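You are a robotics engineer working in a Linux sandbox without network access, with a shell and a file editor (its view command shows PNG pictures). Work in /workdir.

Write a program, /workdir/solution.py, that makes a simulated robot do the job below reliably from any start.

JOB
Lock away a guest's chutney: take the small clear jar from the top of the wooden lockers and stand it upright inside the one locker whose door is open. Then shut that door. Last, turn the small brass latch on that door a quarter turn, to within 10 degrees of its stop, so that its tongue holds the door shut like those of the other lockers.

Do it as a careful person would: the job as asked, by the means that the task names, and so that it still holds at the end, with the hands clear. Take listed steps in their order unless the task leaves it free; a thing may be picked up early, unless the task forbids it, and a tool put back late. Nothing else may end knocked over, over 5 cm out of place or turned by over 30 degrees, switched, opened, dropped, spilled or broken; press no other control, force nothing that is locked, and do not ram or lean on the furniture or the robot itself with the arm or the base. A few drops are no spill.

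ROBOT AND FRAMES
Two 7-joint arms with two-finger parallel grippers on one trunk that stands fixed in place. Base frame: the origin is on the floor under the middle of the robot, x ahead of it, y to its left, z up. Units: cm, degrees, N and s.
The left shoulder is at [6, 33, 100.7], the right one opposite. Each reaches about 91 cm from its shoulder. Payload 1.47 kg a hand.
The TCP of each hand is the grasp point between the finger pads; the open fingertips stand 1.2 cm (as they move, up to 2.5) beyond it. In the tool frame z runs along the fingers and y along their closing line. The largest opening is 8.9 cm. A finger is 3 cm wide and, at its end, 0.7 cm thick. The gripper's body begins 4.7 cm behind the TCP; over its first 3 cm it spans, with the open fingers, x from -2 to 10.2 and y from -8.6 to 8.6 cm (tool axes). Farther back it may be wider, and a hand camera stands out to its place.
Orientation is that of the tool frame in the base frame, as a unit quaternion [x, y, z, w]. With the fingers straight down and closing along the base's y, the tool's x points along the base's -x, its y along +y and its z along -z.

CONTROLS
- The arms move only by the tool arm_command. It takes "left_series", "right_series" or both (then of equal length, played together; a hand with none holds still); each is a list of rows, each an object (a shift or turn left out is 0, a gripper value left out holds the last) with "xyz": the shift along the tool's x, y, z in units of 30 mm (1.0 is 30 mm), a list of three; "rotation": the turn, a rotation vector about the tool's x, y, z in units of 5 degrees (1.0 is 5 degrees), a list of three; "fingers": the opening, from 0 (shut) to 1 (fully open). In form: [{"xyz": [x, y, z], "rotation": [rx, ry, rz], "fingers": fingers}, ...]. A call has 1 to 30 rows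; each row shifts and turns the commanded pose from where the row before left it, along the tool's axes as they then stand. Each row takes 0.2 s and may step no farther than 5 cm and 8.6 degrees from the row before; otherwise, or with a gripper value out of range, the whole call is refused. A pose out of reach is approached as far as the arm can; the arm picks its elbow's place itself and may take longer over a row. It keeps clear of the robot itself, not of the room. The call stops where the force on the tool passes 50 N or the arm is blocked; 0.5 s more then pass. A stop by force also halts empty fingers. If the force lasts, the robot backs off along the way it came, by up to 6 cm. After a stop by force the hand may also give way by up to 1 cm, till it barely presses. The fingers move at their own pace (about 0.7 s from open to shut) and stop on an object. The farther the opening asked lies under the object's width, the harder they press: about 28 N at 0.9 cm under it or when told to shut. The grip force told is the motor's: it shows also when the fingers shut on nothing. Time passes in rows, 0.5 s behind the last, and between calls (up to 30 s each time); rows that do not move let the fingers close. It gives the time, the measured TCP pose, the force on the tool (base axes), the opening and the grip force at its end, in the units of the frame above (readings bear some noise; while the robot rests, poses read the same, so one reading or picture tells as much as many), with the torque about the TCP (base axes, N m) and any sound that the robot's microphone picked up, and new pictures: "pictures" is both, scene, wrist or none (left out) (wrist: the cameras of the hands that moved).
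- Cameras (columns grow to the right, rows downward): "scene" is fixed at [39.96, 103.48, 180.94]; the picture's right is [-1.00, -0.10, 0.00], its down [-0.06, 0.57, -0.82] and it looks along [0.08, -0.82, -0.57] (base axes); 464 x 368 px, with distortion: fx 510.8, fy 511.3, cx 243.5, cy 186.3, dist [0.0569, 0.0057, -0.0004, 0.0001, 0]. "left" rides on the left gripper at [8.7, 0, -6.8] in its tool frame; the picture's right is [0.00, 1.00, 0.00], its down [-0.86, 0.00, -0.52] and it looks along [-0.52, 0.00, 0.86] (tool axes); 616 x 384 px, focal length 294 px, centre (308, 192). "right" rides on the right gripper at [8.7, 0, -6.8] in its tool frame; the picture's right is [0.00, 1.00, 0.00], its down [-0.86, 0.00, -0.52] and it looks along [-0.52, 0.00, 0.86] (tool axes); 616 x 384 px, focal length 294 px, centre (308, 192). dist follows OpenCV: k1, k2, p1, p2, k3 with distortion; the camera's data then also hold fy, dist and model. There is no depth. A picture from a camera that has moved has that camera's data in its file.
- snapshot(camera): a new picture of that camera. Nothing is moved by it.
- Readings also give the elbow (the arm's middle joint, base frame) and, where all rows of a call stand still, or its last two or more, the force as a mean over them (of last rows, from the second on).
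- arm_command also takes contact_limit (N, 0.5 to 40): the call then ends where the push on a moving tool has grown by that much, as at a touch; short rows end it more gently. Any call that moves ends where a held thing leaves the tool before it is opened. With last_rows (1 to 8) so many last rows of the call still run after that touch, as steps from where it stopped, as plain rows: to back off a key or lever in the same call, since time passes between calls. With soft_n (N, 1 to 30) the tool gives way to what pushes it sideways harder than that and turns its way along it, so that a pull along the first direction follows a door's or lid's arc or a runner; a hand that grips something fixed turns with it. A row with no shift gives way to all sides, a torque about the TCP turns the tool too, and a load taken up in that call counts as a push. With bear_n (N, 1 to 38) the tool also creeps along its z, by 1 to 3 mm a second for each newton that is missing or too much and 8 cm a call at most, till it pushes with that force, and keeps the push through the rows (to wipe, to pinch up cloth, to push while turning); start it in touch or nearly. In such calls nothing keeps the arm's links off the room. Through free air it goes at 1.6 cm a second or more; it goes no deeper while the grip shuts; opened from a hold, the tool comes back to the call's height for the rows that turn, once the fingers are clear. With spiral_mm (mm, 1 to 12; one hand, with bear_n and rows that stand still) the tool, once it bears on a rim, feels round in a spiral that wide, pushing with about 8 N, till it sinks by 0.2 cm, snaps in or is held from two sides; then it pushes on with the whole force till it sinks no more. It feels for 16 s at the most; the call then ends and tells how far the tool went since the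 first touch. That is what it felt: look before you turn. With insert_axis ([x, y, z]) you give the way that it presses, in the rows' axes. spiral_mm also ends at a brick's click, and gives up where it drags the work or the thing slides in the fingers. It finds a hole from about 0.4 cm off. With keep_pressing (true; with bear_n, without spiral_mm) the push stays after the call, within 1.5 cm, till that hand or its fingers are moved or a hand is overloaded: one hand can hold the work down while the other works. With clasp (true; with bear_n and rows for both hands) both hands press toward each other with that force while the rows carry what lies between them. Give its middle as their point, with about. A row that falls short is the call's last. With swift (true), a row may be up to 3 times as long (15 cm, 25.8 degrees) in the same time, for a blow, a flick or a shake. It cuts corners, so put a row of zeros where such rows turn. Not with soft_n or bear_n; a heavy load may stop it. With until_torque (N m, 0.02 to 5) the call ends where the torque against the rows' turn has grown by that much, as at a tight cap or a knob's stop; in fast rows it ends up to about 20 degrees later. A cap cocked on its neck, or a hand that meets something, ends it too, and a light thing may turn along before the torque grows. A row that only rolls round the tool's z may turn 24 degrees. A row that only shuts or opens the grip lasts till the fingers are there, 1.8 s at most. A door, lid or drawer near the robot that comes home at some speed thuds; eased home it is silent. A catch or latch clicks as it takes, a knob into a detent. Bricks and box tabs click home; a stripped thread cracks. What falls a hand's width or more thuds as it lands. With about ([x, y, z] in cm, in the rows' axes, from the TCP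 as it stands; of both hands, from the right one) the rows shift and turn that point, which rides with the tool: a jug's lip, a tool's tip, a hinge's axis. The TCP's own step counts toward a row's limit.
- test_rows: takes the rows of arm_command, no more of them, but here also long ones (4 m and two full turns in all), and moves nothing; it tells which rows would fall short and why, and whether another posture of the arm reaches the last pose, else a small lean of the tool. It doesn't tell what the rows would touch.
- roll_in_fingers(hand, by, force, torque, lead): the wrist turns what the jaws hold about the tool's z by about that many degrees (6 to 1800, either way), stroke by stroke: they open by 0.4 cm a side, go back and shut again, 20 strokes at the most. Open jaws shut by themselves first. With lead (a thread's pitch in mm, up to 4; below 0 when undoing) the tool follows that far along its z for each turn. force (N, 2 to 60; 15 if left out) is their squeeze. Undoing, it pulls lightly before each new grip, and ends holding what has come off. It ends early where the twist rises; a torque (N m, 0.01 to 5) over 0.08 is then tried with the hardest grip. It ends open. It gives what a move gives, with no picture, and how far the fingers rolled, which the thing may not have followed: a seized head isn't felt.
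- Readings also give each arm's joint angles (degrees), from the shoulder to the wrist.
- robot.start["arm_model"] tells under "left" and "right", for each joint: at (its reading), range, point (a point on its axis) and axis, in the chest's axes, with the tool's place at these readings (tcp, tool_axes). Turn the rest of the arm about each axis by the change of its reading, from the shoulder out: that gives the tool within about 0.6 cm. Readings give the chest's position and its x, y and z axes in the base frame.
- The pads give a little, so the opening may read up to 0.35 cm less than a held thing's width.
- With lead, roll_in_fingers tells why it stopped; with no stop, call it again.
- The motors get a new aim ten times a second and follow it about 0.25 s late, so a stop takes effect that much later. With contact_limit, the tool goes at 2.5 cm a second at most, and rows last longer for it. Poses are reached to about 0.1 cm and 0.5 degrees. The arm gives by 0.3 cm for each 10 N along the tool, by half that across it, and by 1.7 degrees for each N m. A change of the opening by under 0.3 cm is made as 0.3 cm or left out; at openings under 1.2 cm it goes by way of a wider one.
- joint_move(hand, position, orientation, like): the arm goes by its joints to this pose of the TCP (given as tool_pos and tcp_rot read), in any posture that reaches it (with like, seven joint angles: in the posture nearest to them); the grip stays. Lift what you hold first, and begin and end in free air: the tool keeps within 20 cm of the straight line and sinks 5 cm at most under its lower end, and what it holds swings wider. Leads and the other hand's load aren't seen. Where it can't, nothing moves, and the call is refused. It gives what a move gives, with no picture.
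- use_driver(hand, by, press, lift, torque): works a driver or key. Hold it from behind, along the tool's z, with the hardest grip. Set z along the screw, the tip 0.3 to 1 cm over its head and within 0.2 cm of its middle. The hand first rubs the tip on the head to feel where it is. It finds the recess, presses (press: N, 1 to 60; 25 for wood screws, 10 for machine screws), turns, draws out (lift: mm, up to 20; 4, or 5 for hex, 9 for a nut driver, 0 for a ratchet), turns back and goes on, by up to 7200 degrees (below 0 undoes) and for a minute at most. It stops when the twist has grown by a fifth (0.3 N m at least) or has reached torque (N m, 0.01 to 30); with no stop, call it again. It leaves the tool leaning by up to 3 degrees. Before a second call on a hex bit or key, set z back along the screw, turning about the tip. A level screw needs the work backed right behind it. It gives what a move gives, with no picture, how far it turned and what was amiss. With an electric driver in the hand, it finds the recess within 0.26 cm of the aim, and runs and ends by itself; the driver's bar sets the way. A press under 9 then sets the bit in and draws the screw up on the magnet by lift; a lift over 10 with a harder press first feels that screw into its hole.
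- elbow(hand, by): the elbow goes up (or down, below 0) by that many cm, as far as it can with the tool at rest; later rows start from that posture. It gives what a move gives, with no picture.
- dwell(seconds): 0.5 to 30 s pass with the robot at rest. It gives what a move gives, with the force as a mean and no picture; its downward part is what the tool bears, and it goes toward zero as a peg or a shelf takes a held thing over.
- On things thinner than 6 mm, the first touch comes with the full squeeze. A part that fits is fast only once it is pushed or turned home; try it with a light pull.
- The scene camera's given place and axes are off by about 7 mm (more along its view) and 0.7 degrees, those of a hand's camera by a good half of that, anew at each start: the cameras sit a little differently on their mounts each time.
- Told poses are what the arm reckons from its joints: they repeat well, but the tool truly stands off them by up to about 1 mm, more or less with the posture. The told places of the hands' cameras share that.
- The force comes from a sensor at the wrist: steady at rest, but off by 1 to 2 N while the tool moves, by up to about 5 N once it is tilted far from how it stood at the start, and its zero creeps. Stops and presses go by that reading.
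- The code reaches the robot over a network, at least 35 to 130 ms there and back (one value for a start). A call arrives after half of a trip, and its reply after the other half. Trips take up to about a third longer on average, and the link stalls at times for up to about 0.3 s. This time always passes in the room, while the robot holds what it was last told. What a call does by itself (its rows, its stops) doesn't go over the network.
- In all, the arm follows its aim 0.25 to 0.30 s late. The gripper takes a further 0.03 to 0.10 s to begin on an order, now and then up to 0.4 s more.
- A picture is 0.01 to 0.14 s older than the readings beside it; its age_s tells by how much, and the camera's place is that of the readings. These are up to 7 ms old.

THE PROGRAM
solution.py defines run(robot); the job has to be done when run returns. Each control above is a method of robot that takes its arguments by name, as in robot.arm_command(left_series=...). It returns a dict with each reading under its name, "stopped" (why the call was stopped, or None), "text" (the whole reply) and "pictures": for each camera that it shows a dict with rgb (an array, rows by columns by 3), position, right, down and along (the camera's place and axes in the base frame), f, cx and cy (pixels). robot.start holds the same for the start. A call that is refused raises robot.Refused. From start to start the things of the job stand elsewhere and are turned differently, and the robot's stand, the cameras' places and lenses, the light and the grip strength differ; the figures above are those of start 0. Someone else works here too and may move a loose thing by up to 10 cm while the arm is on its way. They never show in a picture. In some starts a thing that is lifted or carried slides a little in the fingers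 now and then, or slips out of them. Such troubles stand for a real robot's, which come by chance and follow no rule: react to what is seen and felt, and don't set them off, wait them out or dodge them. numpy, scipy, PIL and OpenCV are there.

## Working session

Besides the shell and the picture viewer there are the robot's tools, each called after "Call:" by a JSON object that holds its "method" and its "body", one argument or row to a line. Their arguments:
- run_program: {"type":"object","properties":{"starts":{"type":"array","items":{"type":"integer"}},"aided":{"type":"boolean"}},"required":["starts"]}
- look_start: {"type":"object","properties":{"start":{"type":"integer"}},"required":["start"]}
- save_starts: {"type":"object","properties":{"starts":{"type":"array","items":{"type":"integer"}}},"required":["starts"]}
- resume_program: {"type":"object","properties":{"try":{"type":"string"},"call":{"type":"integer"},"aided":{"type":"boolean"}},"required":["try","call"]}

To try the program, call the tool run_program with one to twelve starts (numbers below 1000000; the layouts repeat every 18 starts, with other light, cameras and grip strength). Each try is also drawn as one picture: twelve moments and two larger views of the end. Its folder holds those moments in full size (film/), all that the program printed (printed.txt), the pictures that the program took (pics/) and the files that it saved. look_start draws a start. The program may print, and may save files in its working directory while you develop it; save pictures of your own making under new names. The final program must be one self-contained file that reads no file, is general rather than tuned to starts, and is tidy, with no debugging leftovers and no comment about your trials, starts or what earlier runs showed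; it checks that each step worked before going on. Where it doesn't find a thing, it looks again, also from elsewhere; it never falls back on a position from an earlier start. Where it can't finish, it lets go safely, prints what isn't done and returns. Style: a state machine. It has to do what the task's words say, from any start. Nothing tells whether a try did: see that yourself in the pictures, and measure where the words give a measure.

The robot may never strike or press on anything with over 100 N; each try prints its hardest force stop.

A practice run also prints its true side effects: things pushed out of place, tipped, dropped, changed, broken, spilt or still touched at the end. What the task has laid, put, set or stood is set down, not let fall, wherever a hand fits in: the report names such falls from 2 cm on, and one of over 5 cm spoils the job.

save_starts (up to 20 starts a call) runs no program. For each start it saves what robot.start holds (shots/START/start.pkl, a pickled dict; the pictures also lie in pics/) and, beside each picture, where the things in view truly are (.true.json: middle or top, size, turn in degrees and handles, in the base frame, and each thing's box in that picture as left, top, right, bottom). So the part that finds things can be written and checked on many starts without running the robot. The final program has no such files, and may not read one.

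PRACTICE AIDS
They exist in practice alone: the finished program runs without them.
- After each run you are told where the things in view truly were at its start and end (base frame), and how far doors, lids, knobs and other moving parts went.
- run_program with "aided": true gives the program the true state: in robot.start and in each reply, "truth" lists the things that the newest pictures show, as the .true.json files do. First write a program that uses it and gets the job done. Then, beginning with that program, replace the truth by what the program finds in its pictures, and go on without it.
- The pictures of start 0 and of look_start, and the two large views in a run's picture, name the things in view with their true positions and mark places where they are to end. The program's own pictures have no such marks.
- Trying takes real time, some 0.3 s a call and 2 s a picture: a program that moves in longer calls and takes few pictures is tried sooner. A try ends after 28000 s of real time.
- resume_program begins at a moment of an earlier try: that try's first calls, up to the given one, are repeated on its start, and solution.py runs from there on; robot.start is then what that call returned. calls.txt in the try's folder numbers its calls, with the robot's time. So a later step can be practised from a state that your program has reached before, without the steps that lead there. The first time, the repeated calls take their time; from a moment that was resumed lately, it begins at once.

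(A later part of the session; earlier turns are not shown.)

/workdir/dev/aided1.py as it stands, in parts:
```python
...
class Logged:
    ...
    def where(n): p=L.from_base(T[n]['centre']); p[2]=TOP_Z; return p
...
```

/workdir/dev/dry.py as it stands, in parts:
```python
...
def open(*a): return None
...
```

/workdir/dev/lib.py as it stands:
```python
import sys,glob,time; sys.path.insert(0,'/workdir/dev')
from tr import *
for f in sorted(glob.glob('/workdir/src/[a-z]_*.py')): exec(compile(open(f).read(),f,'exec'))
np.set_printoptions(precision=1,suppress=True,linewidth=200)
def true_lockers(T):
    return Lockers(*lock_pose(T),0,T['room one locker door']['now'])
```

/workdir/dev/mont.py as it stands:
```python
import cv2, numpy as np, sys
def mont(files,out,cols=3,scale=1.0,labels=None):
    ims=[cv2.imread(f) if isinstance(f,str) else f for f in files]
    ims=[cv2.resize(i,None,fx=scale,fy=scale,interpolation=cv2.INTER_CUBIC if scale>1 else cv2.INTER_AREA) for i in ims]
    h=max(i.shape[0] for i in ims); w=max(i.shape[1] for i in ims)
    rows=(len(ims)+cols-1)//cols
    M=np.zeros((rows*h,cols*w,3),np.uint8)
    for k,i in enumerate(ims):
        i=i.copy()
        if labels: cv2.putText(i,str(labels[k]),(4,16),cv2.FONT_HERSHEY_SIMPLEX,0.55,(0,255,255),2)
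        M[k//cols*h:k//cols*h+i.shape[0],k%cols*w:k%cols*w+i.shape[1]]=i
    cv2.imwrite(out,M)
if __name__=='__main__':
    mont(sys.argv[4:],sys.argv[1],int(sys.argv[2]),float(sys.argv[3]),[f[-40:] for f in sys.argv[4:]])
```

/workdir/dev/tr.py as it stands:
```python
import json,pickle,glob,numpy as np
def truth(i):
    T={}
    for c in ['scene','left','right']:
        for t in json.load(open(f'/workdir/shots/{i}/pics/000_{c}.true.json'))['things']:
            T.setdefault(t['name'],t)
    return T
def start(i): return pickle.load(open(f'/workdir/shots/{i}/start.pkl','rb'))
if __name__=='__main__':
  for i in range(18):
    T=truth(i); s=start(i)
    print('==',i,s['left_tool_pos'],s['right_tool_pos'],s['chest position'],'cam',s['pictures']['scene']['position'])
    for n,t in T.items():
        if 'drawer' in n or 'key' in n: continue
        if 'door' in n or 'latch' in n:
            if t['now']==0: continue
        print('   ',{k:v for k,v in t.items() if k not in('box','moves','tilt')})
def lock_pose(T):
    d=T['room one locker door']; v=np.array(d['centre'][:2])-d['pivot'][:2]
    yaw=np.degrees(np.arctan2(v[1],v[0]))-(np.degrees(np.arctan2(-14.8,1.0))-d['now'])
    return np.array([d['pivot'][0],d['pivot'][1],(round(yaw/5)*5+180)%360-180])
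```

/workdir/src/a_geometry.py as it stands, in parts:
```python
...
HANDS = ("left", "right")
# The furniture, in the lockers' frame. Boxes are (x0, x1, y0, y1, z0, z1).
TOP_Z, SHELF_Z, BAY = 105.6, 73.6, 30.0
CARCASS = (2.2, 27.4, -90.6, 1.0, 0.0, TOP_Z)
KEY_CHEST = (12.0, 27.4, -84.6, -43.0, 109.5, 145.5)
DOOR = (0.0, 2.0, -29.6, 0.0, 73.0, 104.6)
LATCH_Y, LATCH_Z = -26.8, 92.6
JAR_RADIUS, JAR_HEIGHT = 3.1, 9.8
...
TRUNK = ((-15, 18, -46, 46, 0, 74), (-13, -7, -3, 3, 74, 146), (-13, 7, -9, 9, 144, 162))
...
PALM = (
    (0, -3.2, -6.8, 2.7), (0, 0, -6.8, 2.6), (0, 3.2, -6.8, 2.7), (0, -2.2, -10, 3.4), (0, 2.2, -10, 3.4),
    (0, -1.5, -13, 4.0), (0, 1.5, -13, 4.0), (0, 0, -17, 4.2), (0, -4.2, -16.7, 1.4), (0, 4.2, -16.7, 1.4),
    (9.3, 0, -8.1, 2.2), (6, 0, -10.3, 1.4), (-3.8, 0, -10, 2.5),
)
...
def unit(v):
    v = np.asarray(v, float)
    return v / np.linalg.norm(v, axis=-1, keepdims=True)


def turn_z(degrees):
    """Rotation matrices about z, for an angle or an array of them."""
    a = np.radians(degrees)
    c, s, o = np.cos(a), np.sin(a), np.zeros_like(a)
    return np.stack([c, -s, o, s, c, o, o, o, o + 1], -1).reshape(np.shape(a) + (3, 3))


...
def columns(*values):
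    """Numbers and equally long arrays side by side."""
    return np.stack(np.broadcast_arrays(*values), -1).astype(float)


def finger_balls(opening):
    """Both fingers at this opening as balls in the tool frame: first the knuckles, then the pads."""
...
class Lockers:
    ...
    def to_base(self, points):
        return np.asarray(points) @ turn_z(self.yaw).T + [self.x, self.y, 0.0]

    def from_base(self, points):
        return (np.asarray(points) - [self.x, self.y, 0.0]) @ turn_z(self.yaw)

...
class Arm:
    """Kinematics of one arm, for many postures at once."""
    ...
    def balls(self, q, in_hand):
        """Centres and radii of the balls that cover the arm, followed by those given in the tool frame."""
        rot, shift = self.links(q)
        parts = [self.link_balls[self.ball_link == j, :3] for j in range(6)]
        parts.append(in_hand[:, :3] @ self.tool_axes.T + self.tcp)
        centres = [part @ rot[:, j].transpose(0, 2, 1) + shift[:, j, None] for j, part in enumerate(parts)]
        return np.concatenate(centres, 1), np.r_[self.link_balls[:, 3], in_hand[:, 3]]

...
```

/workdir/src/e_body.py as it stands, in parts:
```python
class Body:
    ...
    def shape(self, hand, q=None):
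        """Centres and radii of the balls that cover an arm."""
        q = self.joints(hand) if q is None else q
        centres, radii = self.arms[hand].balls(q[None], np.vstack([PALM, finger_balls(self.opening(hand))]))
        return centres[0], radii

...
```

View /workdir/dev/a.png

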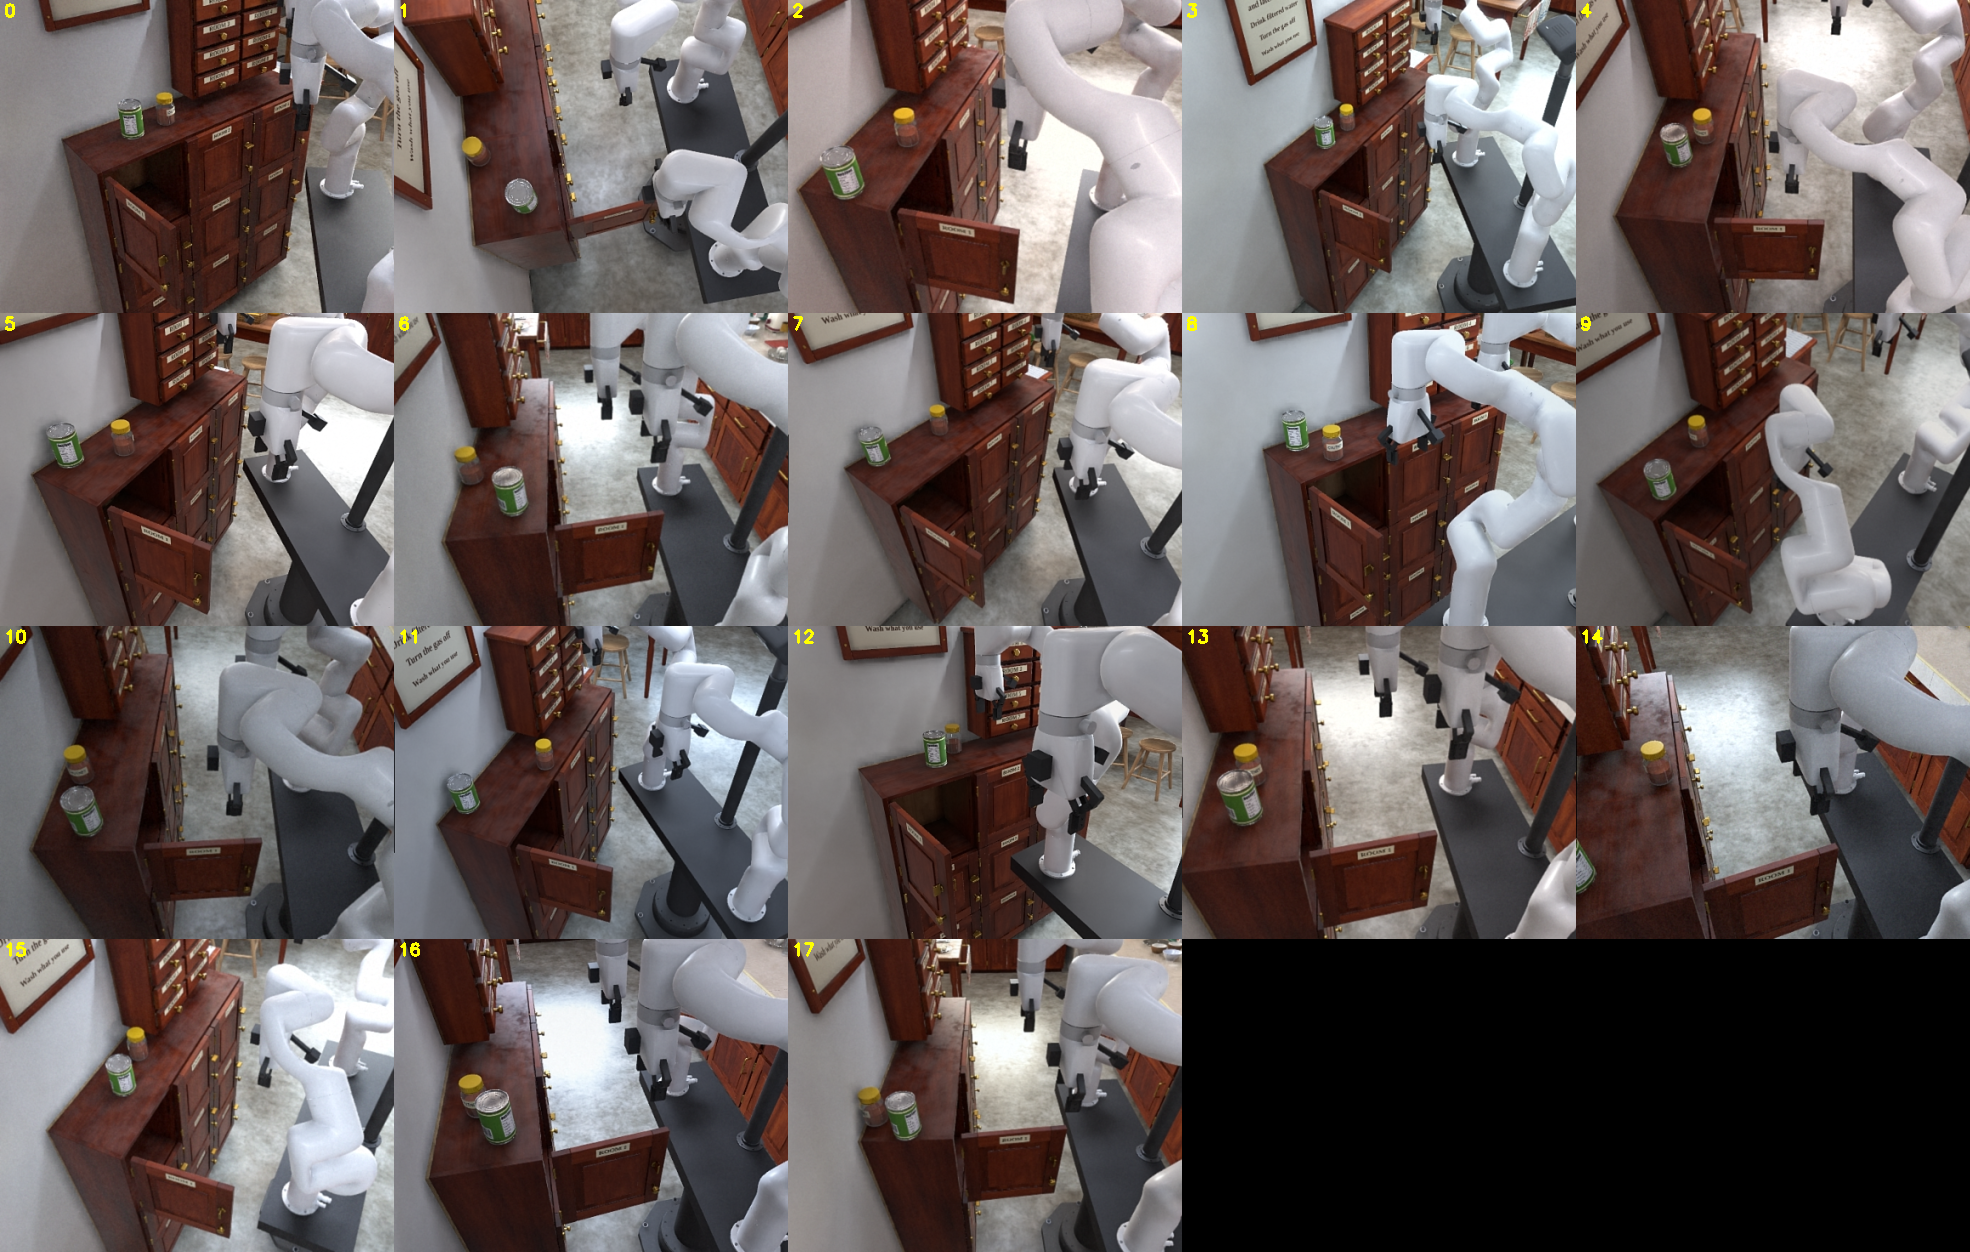

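View /workdir/dev/b.png

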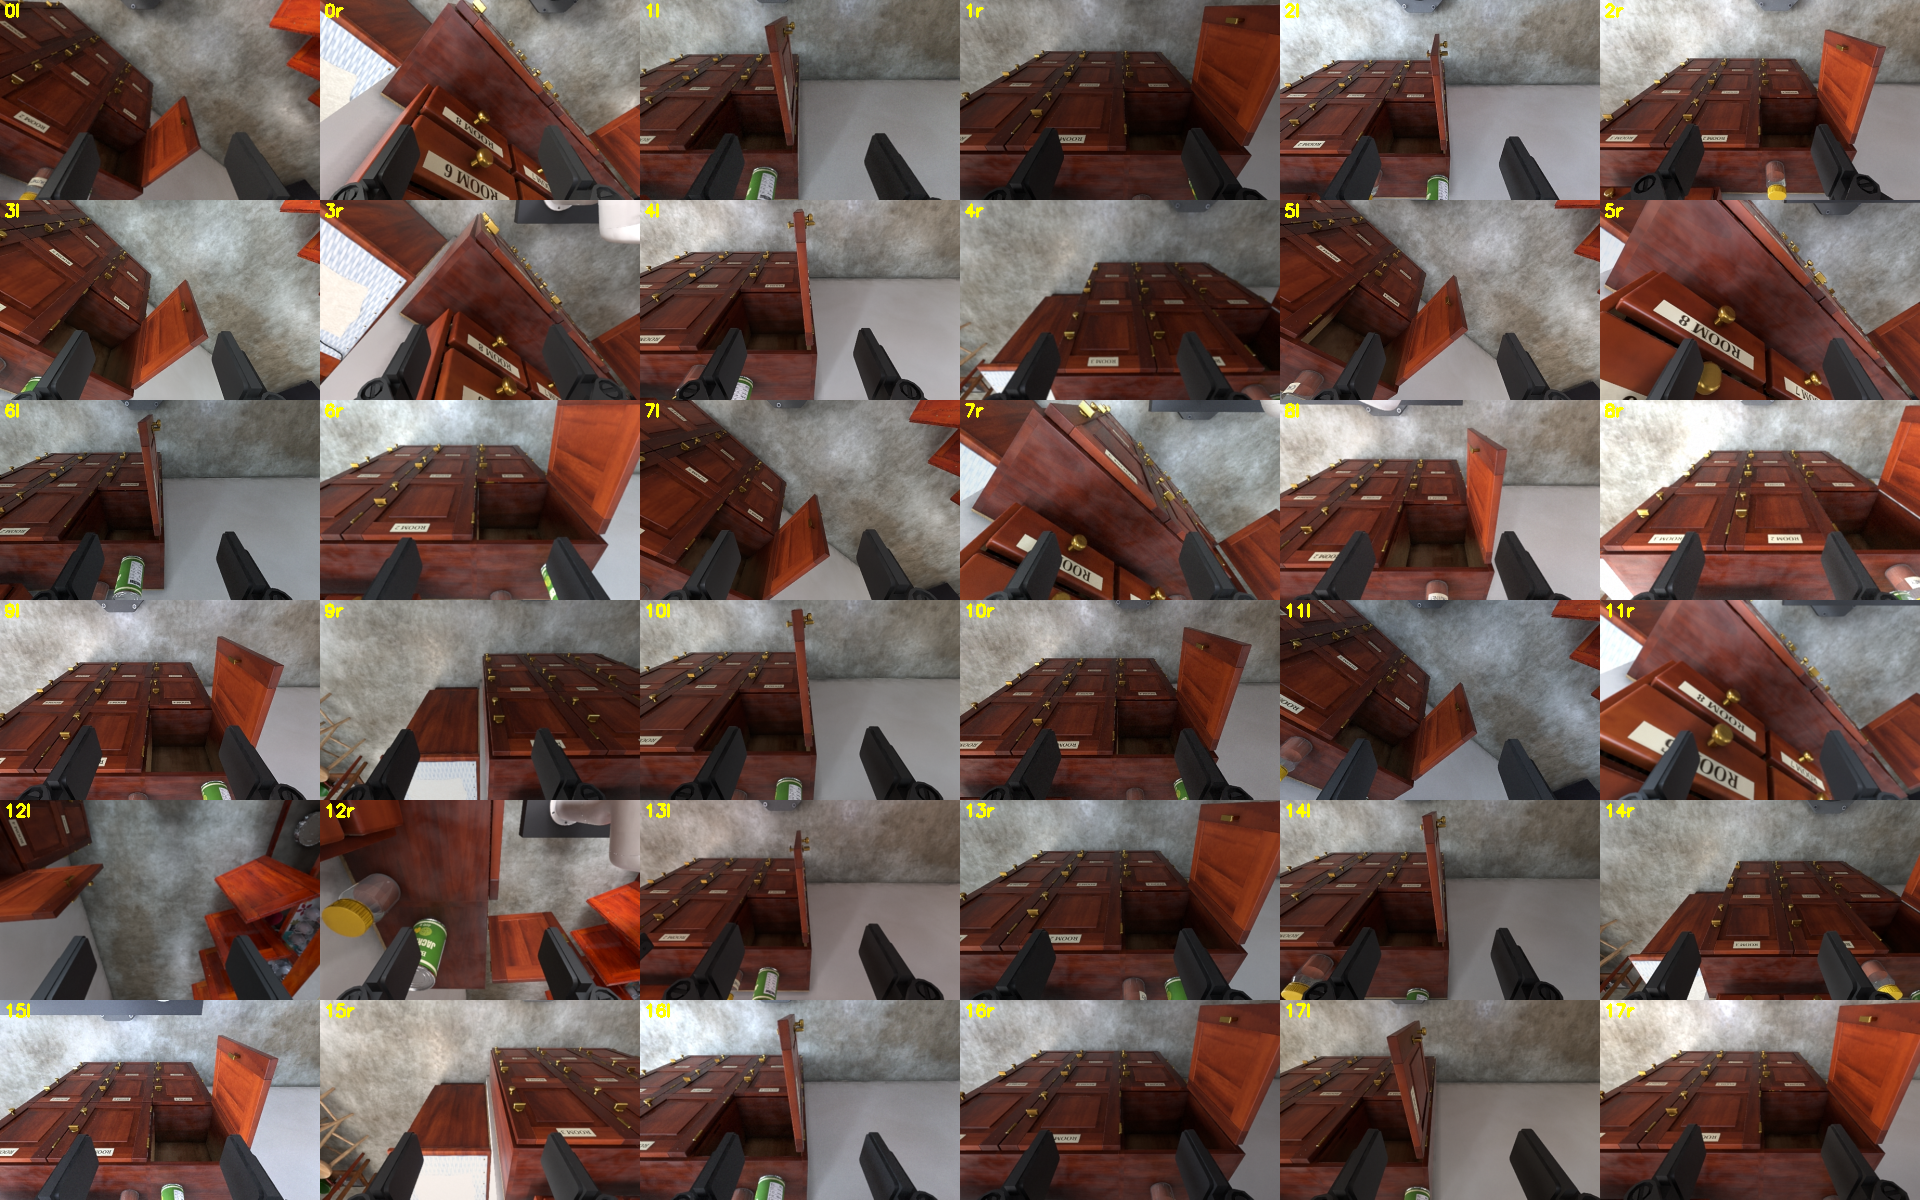

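```bash
cd /workdir; python3 - <<'E'
import sys; sys.path.insert(0,'dev')
from tr import *; import cv2; from mont import mont
s=start(0); print({k:(v if k!='rgb' else v.shape) for k,v in s['pictures']['scene'].items()}); print({k:(v if k!='rgb' else v.shape) for k,v in s['pictures']['left'].items()}); print(list(s.keys()))
for i in range(18):
    s=start(i); o=[]
    for c in ('scene','left','right'):
        a=s['pictures'][c]['rgb'].reshape(-1,3).astype(float); m=a.max(1); sat=(m-a.min(1))/(m+1)
        g=a[(sat<.25)&(m>60)&(m<245)]; o.append(np.round(np.median(g/g[:,1:2],0)[[0,2]],2))
    print(i,o,s['chest position'])
ims=[]
for i,c in ((2,'scene'),(10,'scene'),(16,'scene'),(0,'left'),(1,'right'),(12,'right'),(13,'left'),(14,'right')):
    a=cv2.GaussianBlur(start(i)['pictures'][c]['rgb'].astype(np.float32),(0,0),0.7); r,g,b=np.moveaxis(a,-1,0)
    wood=(r-g-0.6*np.maximum(g-b,0))/(r+g+10)
    yel=(np.minimum(r,g*1.15)-b)/(r+g+20)*2-1.2*np.abs(r-1.2*g)/(r+g+20)*2
    gr=(g-np.maximum(r,b))/(g+15)
    ims.append(np.clip(np.dstack([yel*255,gr*600,wood*800]),0,255).astype(np.uint8))
mont(ims,'dev/a.png',3,1.0)
E
```

```text
{'position': array([ 39.96, 103.48, 180.94]), 'right': array([-0.9951, -0.0987,  0.    ]), 'down': array([-0.0561,  0.5659, -0.8226]), 'along': array([ 0.0812, -0.8186, -0.5686]), 'f': 510.8, 'cx': 243.5, 'cy': 186.3, 'fy': 511.3, 'dist': array([ 0.0569,  0.0057, -0.0004,  0.0001,  0.    ]), 'model': 'radial', 'age_s': 0.109, 'rgb': (368, 464, 3)}
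{'position': array([ 20.33,  13.66, 138.31]), 'right': array([ 9.e-04,  1.e+00, -3.e-03]), 'down': array([8.561e-01, 8.000e-04, 5.168e-01]), 'along': array([ 0.5168, -0.0031, -0.8561]), 'f': 293.7, 'cx': 308.0, 'cy': 192.0, 'age_s': 0.018, 'rgb': (384, 616, 3)}
['stopped', 'text', 'time', 'left_tool_pos', 'left_tcp_rot', 'left_contact_force', 'left_torque', 'left_opening', 'left_grasp_force', 'left_joint angles', 'left_elbow', 'right_tool_pos', 'right_tcp_rot', 'right_contact_force', 'right_torque', 'right_opening', 'right_grasp_force', 'right_joint angles', 'right_elbow', 'chest position', 'chest axes', 'pictures', 'arm_model']
0 [array([1.03, 1.01]), array([1.05, 0.94]), array([1.03, 0.97])] [-0.0, -0.01, 100.71]
1 [array([1.01, 1.  ]), array([1.  , 0.98]), array([1.02, 0.97])] [-0.01, 0.01, 100.7]
2 [array([1.06, 1.01]), array([1.  , 1.02]), array([1.02, 0.98])] [-0.01, 0.0, 100.71]
3 [array([0.96, 1.02]), array([0.98, 0.97]), array([1.03, 0.98])] [0.01, -0.02, 100.7]
4 [array([1.05, 0.99]), array([1.03, 0.99]), array([1.01, 0.96])] [-0.0, 0.0, 100.68]
5 [array([1.02, 1.01]), array([1.03, 0.98]), array([1., 1.])] [-0.01, -0.0, 100.71]
6 [array([0.99, 1.02]), array([0.97, 1.01]), array([0.97, 1.  ])] [-0.01, -0.03, 100.69]
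7 [array([1.02, 1.  ]), array([1.03, 0.96]), array([0.97, 1.  ])] [-0.01, 0.01, 100.7]
8 [array([0.97, 1.04]), array([1.04, 0.98]), array([1.01, 0.97])] [-0.02, -0.0, 100.69]
9 [array([1.01, 0.99]), array([1.02, 1.  ]), array([1.01, 0.96])] [0.0, -0.01, 100.7]
10 [array([0.98, 1.03]), array([1.01, 0.98]), array([1.03, 0.97])] [0.0, -0.01, 100.69]
11 [array([0.95, 1.08]), array([0.96, 1.04]), array([0.97, 1.02])] [0.01, -0.01, 100.7]
12 [array([1.02, 1.  ]), array([0.99, 1.  ]), array([1.06, 0.97])] [0.0, -0.01, 100.68]
13 [array([1.04, 0.98]), array([1.09, 0.97]), array([0.99, 0.99])] [-0.0, -0.01, 100.72]
14 [array([0.97, 1.03]), array([1.03, 0.97]), array([1.01, 0.95])] [-0.01, -0.01, 100.7]
15 [array([0.98, 1.03]), array([0.97, 1.05]), array([1.04, 0.94])] [0.01, -0.01, 100.7]
16 [array([0.99, 1.06]), array([1.  , 1.02]), array([1.01, 1.  ])] [0.0, 0.01, 100.7]
17 [array([1.02, 1.  ]), array([1.06, 0.95]), array([1.04, 0.97])] [-0.0, 0.0, 100.72]
```

View /workdir/dev/a.png

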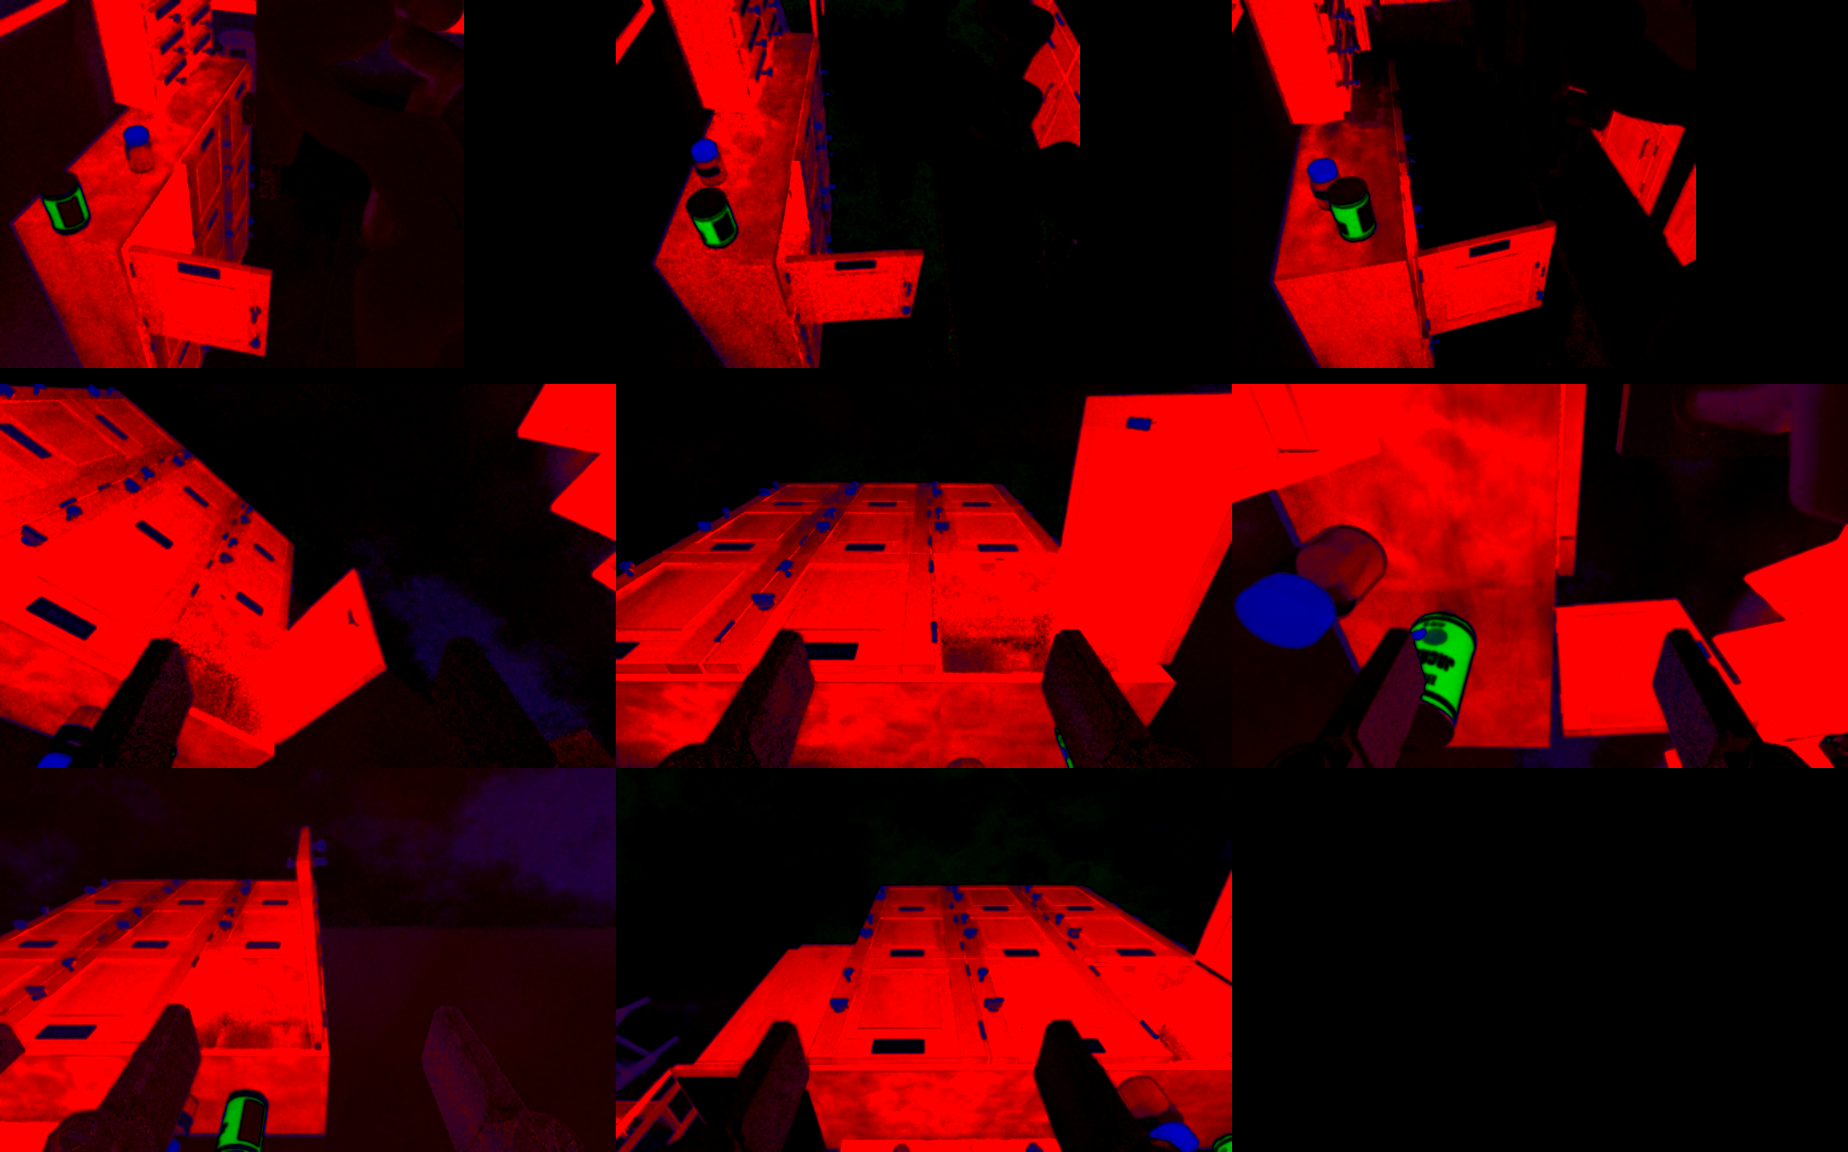

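```bash
cd /workdir; cat > src/d_vision.py <<'E'
class View:
    """One picture as a pinhole camera sees it, with maps of the colours that matter."""

    def __init__(self, camera, picture, mounts, robot_balls):
        self.camera, self.mounts, self.robot_balls = camera, mounts, robot_balls
        self.told = np.array(picture["position"], float), np.array([picture[k] for k in ("right", "down", "along")], float).T
        self.focal = np.array([picture["f"], picture.get("fy", picture["f"])], float)
        self.centre = np.array([picture["cx"], picture["cy"]], float)
        rgb = picture["rgb"].astype(np.float32)
        if picture.get("dist") is not None:
            lens = np.block([[np.diag(self.focal), self.centre[:, None]], [np.array([[0, 0, 1]])]])
            maps = cv2.initUndistortRectifyMap(lens, np.array(picture["dist"], float), None, lens, rgb.shape[1::-1], cv2.CV_32FC1)
            rgb = cv2.remap(rgb, *maps, cv2.INTER_LINEAR, borderMode=cv2.BORDER_REPLICATE)
        self.rgb = cv2.GaussianBlur(rgb, (0, 0), 0.8)
        self.size = np.array(rgb.shape[1::-1])
        r, g, b = np.moveaxis(self.rgb, -1, 0)
        self.wood = ramp((r - g - 0.6 * np.maximum(g - b, 0)) / (r + g + 10), 0.03, 0.13)
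        self.yellow = ramp((np.minimum(r, 1.15 * g) - b - 1.2 * np.abs(r - 1.2 * g)) / (r + g + 20), 0.17, 0.27)
        self.brass = ramp((g - b) / (r + 15), 0.15, 0.3)
        self.green = ramp((g - np.maximum(r, b)) / (g + 15), 0.06, 0.18)
        self.black = (1 - self.wood) * ramp(-g, -100, -70)

    def place(self):
        """The camera's position and axes, corrected for how it sits on its mount."""
        (position, axes), mount = self.told, self.mounts[self.camera]
        return position + axes @ mount[:3], axes @ Rotation.from_rotvec(mount[3:], degrees=True).as_matrix()

    def project(self, points):
        position, axes = self.place()
        local = (points - position) @ axes
        return local[..., :2] / np.maximum(local[..., 2:], 1e-3) * self.focal + self.centre

    def rays(self, pixels):
        position, axes = self.place()
        x, y = np.moveaxis((pixels - self.centre) / self.focal, -1, 0)
        return position, unit(columns(x, y, 1) @ axes.T)

    def framed(self, pixels, margin=3):
        return ((pixels >= margin) & (pixels < self.size - margin)).all(-1)

    def robot_distance(self, pixels):
        """How far off the robot stands in the way at these pixels (infinite where it doesn't)."""
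        origin, rays = self.rays(pixels)
        centres, radii = self.robot_balls
        offsets = centres - origin
        apart = np.linalg.norm(offsets, axis=1) > radii + 1.5
        ahead = rays @ offsets[apart].T
        hit = (ahead > 0) & ((offsets[apart] ** 2).sum(1) - ahead ** 2 < (radii[apart] + 0.3) ** 2)
        return np.min([np.where(hit, ahead, np.inf).min(-1), *(pierce(origin, rays, box) for box in TRUNK)], 0)

    def edges(self, pixels, normals, inside, reach):
        """Where, along each normal, the colour `inside` ends; and for which of them such an edge is there."""
        steps = np.arange(-reach - 3, reach + 4)
        places = (pixels[:, None] + steps[:, None] * normals[:, None]).astype(np.float32)
        rgb, colour = (cv2.remap(image, places, None, cv2.INTER_LINEAR, borderMode=cv2.BORDER_REPLICATE) for image in (self.rgb, inside))
        slope = np.linalg.norm(rgb[:, 2:] - rgb[:, :-2], axis=2)[:, 1:-1]
        drop = (colour[:, :-6] - colour[:, 6:]).clip(0)
        rows = np.arange(len(pixels))
        best = 1 + np.argmax(slope[:, 1:-1] * drop * np.exp(-(steps[3:-3] / reach) ** 2), 1)
        before, peak, after = (slope[rows, best + k] for k in (-1, 0, 1))
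        offset = steps[best + 2] + (after - before) / (2 * (2 * peak - before - after).clip(1e-3))
        found = (drop[rows, best - 1] > 0.5) & (peak >= np.maximum(before, after))
        return pixels + offset.clip(-reach, reach)[:, None] * normals, found


def ramp(values, low, high):
    return np.clip((values - low) / (high - low), 0, 1).astype(np.float32)


def pierce(origins, rays, box):
    """How far along each ray it enters a box (infinite if it misses)."""
    near, far = 0, np.inf
    for k in range(3):
        pace = 1 / (rays[..., k] + 1e-9)
        a, b = (box[2 * k] - origins[..., k]) * pace, (box[2 * k + 1] - origins[..., k]) * pace
        near, far = np.maximum(near, np.minimum(a, b)), np.minimum(far, np.maximum(a, b))
    return np.where(near < far, near, np.inf)


def moved_box(box, y, z):
    return tuple(np.add(box, (0, 0, y, y, z, z)))


def furniture(lockers):
    """What is seen of the furniture, as (box, is it wood, is it on the open door)."""
    parts = [(CARCASS, True, False), (KEY_CHEST, True, False)]
    for bay in range(3):
        for row in range(3):
            swings = bay == lockers.bay and row == 0
            y = 0 if swings else -BAY * bay
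            parts += [(moved_box(DOOR, y, -ROW * row), True, swings), (moved_box(LABEL, y, -ROW * row), False, swings)]
    return parts


def cast(lockers, view, pixels):
    """Whether the furniture shows wood at these pixels, and how far off it is."""
    origin, rays = view.rays(pixels)
    origin, rays = lockers.from_base(origin), rays @ turn_z(lockers.yaw)
    swung = (origin - lockers.hinge) @ turn_z(-lockers.swing), rays @ turn_z(-lockers.swing)
    parts = furniture(lockers)
    distances = np.array([pierce(*(swung if swings else (origin, rays)), box) for box, _, swings in parts])
    nearest = distances.min(0)
    return np.array([wood for _, wood, _ in parts])[distances.argmin(0)] & np.isfinite(nearest), nearest


def box_edges(box, spacing):
    """Points along a box's edges, and the edge's direction at each."""
    limits = np.reshape(box, (3, 2))
    points, directions = [], []
    for k, (low, high) in enumerate(limits):
        count = int(np.ceil((high - low) / spacing - 0.1))
        spans = list(limits)
        spans[k] = low + (np.arange(count) + 0.5) * (high - low) / max(count, 1)
        points.append(np.stack(np.meshgrid(*spans), -1).reshape(-1, 3))
        directions.append(np.tile(np.eye(3)[k], (len(points[-1]), 1)))
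    return np.vstack(points), np.vstack(directions)


def rim(view, points, directions, covers):
    """Picks the points that lie on a thing's outline; gives their numbers, pixels and outward normals."""
    pixels = view.project(points)
    chosen = np.flatnonzero(view.framed(pixels))
    pixels = pixels[chosen]
    normals = unit(view.project(points[chosen] + 0.01 * directions[chosen]) - pixels + 1e-12)[:, ::-1] * [1, -1]
    side = covers(pixels - 0.7 * normals).astype(int) - covers(pixels + 0.7 * normals)
    return chosen[side != 0], pixels[side != 0], (normals * side[:, None])[side != 0]


def placed(lockers, points, on_door):
    return lockers.to_base(np.where(on_door[:, None], lockers.on_door(points), points))


def wood_outline(lockers, view, reach):
    """The furniture's visible outline: its points, which are on the door, the normals, the edges seen, and which were."""
    pieces = [(*box_edges(box, 2.0 if wood else 0.9), swings) for box, wood, swings in furniture(lockers)]
    points, directions = (np.vstack([piece[k] for piece in pieces]) for k in (0, 1))
    on_door = np.concatenate([np.full(len(p), swings) for p, _, swings in pieces])
    spots = placed(lockers, points, on_door)
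    chosen, pixels, normals = rim(view, spots, placed(lockers, points + directions, on_door) - spots,
                                  lambda pixels: cast(lockers, view, pixels)[0])
    distance = np.linalg.norm(spots[chosen] - view.place()[0], axis=1)
    open_view = np.minimum(cast(lockers, view, pixels)[1] + 0.5, view.robot_distance(pixels)) > distance
    chosen, pixels, normals = chosen[open_view], pixels[open_view], normals[open_view]
    if not len(chosen):
        return points[chosen], on_door[chosen], normals, pixels, np.zeros(0, bool)
    return points[chosen], on_door[chosen], normals, *view.edges(pixels, normals, view.wood, reach)
E
sed -i 's/^TOP_Z, SHELF_Z, BAY = 105.6, 73.6, 30.0/TOP_Z, SHELF_Z, BAY, ROW = 105.6, 73.6, 30.0, 32.0/; s/^LATCH_Y, LATCH_Z/LABEL = (-0.05, 0.0, -19.3, -10.3, 101.1, 103.5)\nLATCH_Y, LATCH_Z/' src/a_geometry.py
cat > dev/vis.py <<'E'
exec(open('/workdir/dev/lib.py').read())
from mont import mont
def balls_of(s,arms):
    cs=[arms[h].balls(np.array(s[h+'_joint angles'],float)[None],np.vstack([PALM,finger_balls(s[h+'_opening'])])) for h in HANDS]
    return np.vstack([c[0] for c,r in cs]),np.concatenate([r for c,r in cs])
def views_of(s,mounts=None):
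    arms={h:Arm(s,h) for h in HANDS}; mounts=mounts or {c:np.zeros(6) for c in ('scene',*HANDS)}
    return [View(c,s['pictures'][c],mounts,balls_of(s,arms)) for c in ('scene',*HANDS)]
def base_img(v,S=2):
    return cv2.resize((255*(v.rgb[...,::-1]/255.)**0.7).astype(np.uint8),None,fx=S,fy=S,interpolation=cv2.INTER_CUBIC)
def dots(im,px,col,S=2,r=1):
    for p in px: cv2.circle(im,tuple(int(x) for x in ((p+.5)*S-.5)*8),r*8,col,-1,cv2.LINE_AA,3)
def show_outline(L,v,reach=8,S=2):
    im=base_img(v,S); P,od,n,e,f=wood_outline(L,v,reach); px=v.project(placed(L,P,od))
    dots(im,px[f],(0,255,0),S); dots(im,px[~f],(255,0,255),S); dots(im,e[f],(255,255,0),S); return im
E
cat > dev/t.py <<'E'
exec(open('/workdir/dev/vis.py').read())
ims=[]
for i,k in ((3,0),(1,0),(2,1),(8,2)):
    L=true_lockers(truth(i)); t=time.time(); ims.append(show_outline(L,views_of(start(i))[k],10,2 if k==0 else 1.5)); print(time.time()-t)
mont(ims,'dev/a.png',2)
E
OMP_NUM_THREADS=1 python3 dev/t.py
```

```text
0.09233260154724121
0.05955362319946289
0.05411863327026367
0.044596195220947266
```

View /workdir/dev/a.png

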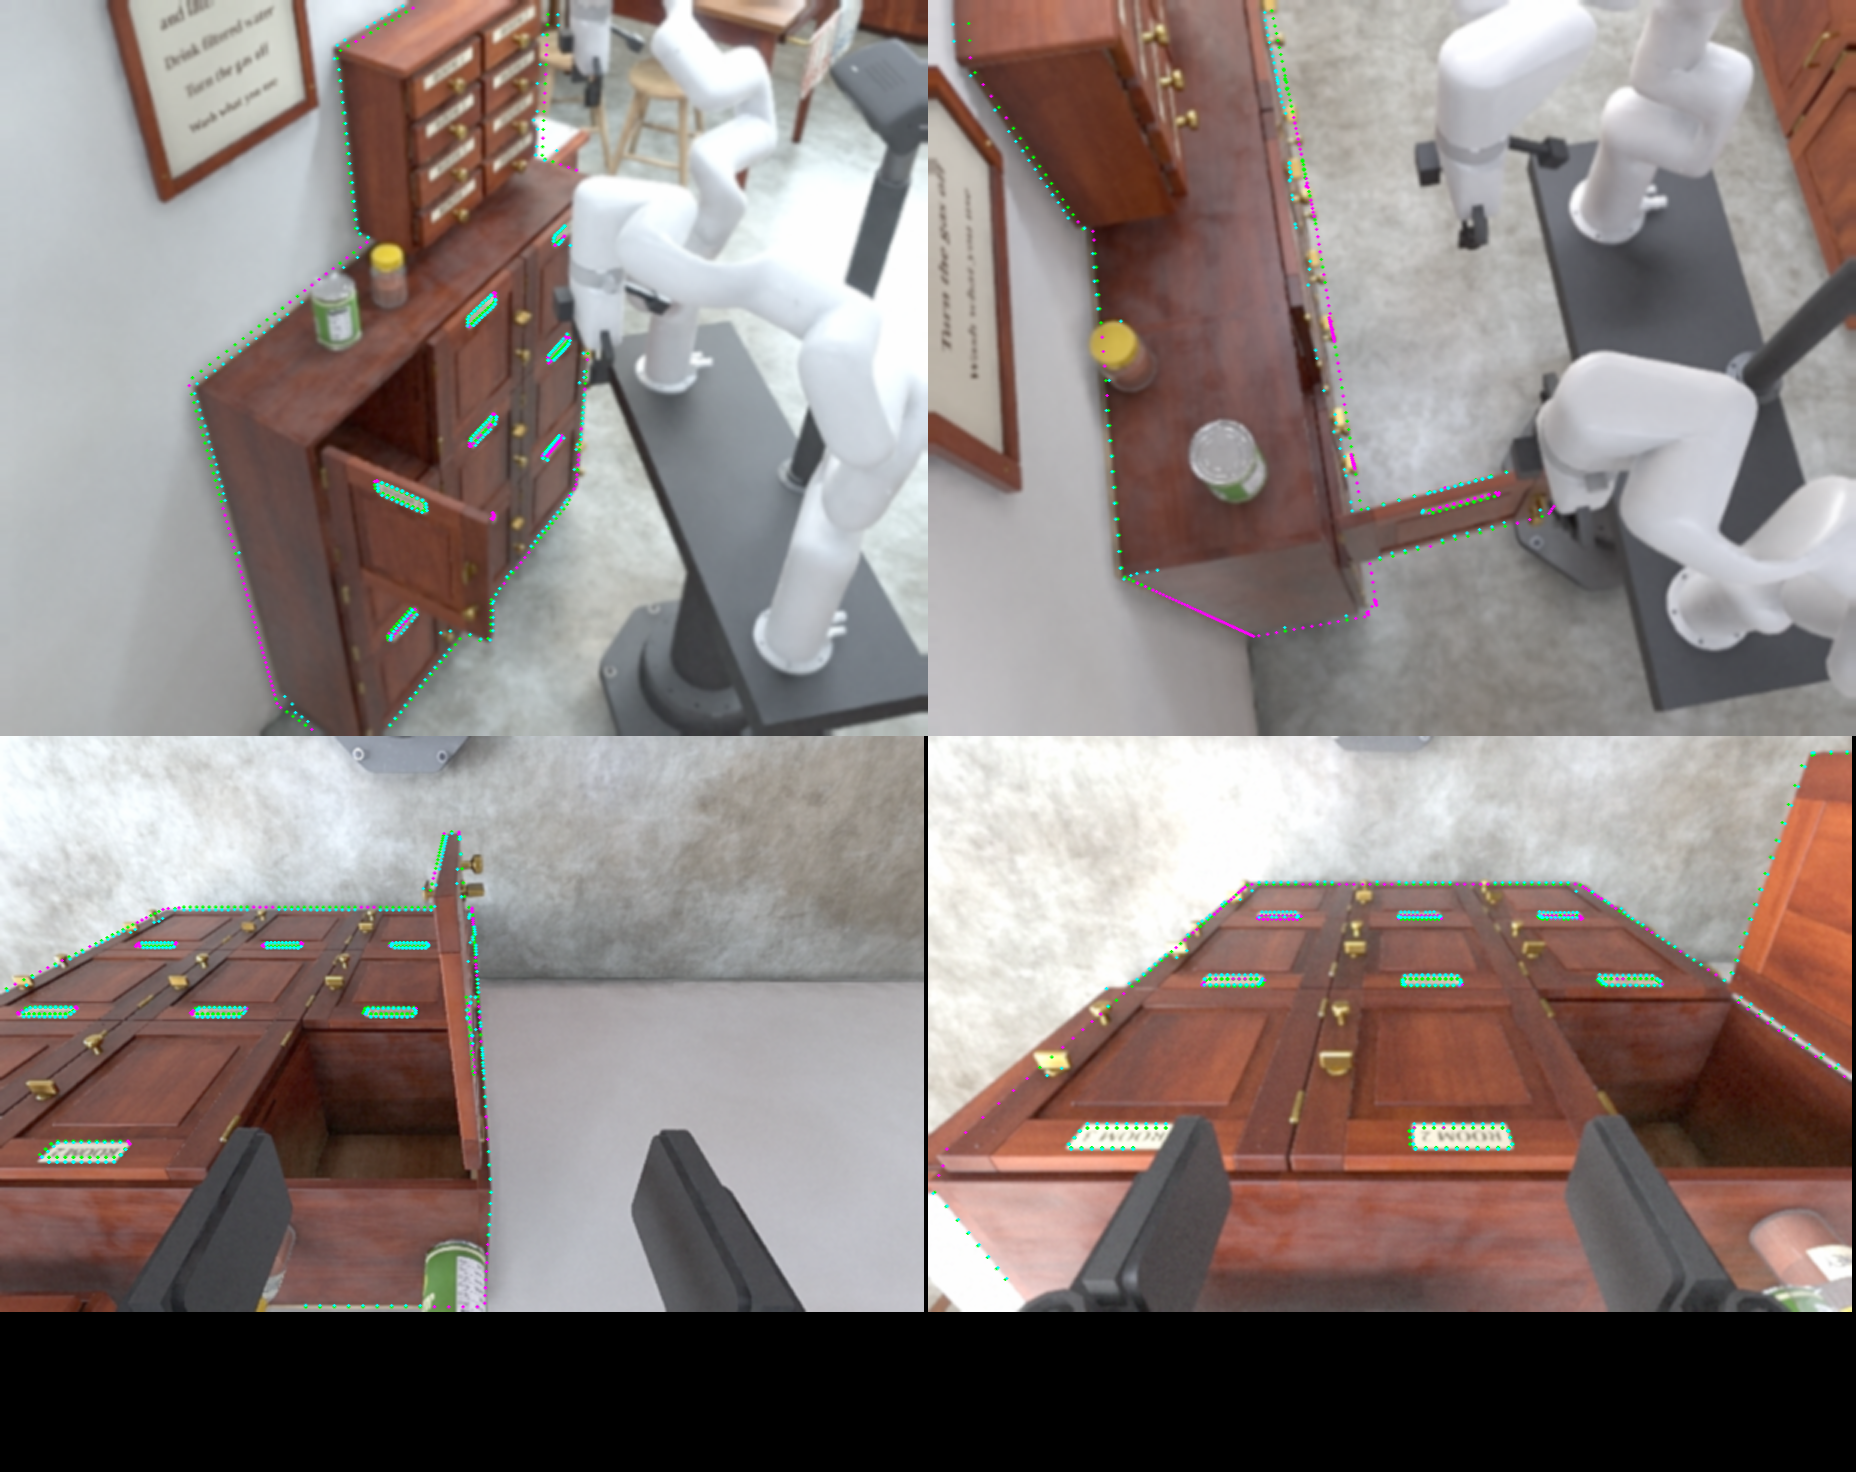

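Call:
{"method": "save_starts", "body": {
  "starts": [18,19,20,21,22,23,24,25,26,27,28,29,30,31,32,33,34,35]
}}

```text
shots/18: start.pkl, pics/000_scene.true.json, pics/000_right.true.json, pics/000_left.true.json
shots/19: start.pkl, pics/000_scene.true.json, pics/000_right.true.json, pics/000_left.true.json
shots/20: start.pkl, pics/000_scene.true.json, pics/000_right.true.json, pics/000_left.true.json
shots/21: start.pkl, pics/000_scene.true.json, pics/000_right.true.json, pics/000_left.true.json
shots/22: start.pkl, pics/000_scene.true.json, pics/000_right.true.json, pics/000_left.true.json
shots/23: start.pkl, pics/000_scene.true.json, pics/000_right.true.json, pics/000_left.true.json
shots/24: start.pkl, pics/000_scene.true.json, pics/000_right.true.json, pics/000_left.true.json
shots/25: start.pkl, pics/000_scene.true.json, pics/000_right.true.json, pics/000_left.true.json
shots/26: start.pkl, pics/000_scene.true.json, pics/000_right.true.json, pics/000_left.true.json
shots/27: start.pkl, pics/000_scene.true.json, pics/000_right.true.json, pics/000_left.true.json
shots/28: start.pkl, pics/000_scene.true.json, pics/000_right.true.json, pics/000_left.true.json
shots/29: start.pkl, pics/000_scene.true.json, pics/000_right.true.json, pics/000_left.true.json
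shots/30: start.pkl, pics/000_scene.true.json, pics/000_right.true.json, pics/000_left.true.json
shots/31: start.pkl, pics/000_scene.true.json, pics/000_right.true.json, pics/000_left.true.json
shots/32: start.pkl, pics/000_scene.true.json, pics/000_right.true.json, pics/000_left.true.json
shots/33: start.pkl, pics/000_scene.true.json, pics/000_right.true.json, pics/000_left.true.json
shots/34: start.pkl, pics/000_scene.true.json, pics/000_right.true.json, pics/000_left.true.json
shots/35: start.pkl, pics/000_scene.true.json, pics/000_right.true.json, pics/000_left.true.json
```

Call:
{"method": "save_starts", "body": {
  "starts": [36,37,38,39,40,41,42,43,44,45,46,47,48,49,50,51,52,53]
}}

```text
shots/36: start.pkl, pics/000_scene.true.json, pics/000_right.true.json, pics/000_left.true.json
shots/37: start.pkl, pics/000_scene.true.json, pics/000_right.true.json, pics/000_left.true.json
shots/38: start.pkl, pics/000_scene.true.json, pics/000_right.true.json, pics/000_left.true.json
shots/39: start.pkl, pics/000_scene.true.json, pics/000_right.true.json, pics/000_left.true.json
shots/40: start.pkl, pics/000_scene.true.json, pics/000_right.true.json, pics/000_left.true.json
shots/41: start.pkl, pics/000_scene.true.json, pics/000_right.true.json, pics/000_left.true.json
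shots/42: start.pkl, pics/000_scene.true.json, pics/000_right.true.json, pics/000_left.true.json
shots/43: start.pkl, pics/000_scene.true.json, pics/000_right.true.json, pics/000_left.true.json
shots/44: start.pkl, pics/000_scene.true.json, pics/000_right.true.json, pics/000_left.true.json
shots/45: start.pkl, pics/000_scene.true.json, pics/000_right.true.json, pics/000_left.true.json
shots/46: start.pkl, pics/000_scene.true.json, pics/000_right.true.json, pics/000_left.true.json
shots/47: start.pkl, pics/000_scene.true.json, pics/000_right.true.json, pics/000_left.true.json
shots/48: start.pkl, pics/000_scene.true.json, pics/000_right.true.json, pics/000_left.true.json
shots/49: start.pkl, pics/000_scene.true.json, pics/000_right.true.json, pics/000_left.true.json
shots/50: start.pkl, pics/000_scene.true.json, pics/000_right.true.json, pics/000_left.true.json
shots/51: start.pkl, pics/000_scene.true.json, pics/000_right.true.json, pics/000_left.true.json
shots/52: start.pkl, pics/000_scene.true.json, pics/000_right.true.json, pics/000_left.true.json
shots/53: start.pkl, pics/000_scene.true.json, pics/000_right.true.json, pics/000_left.true.json
```

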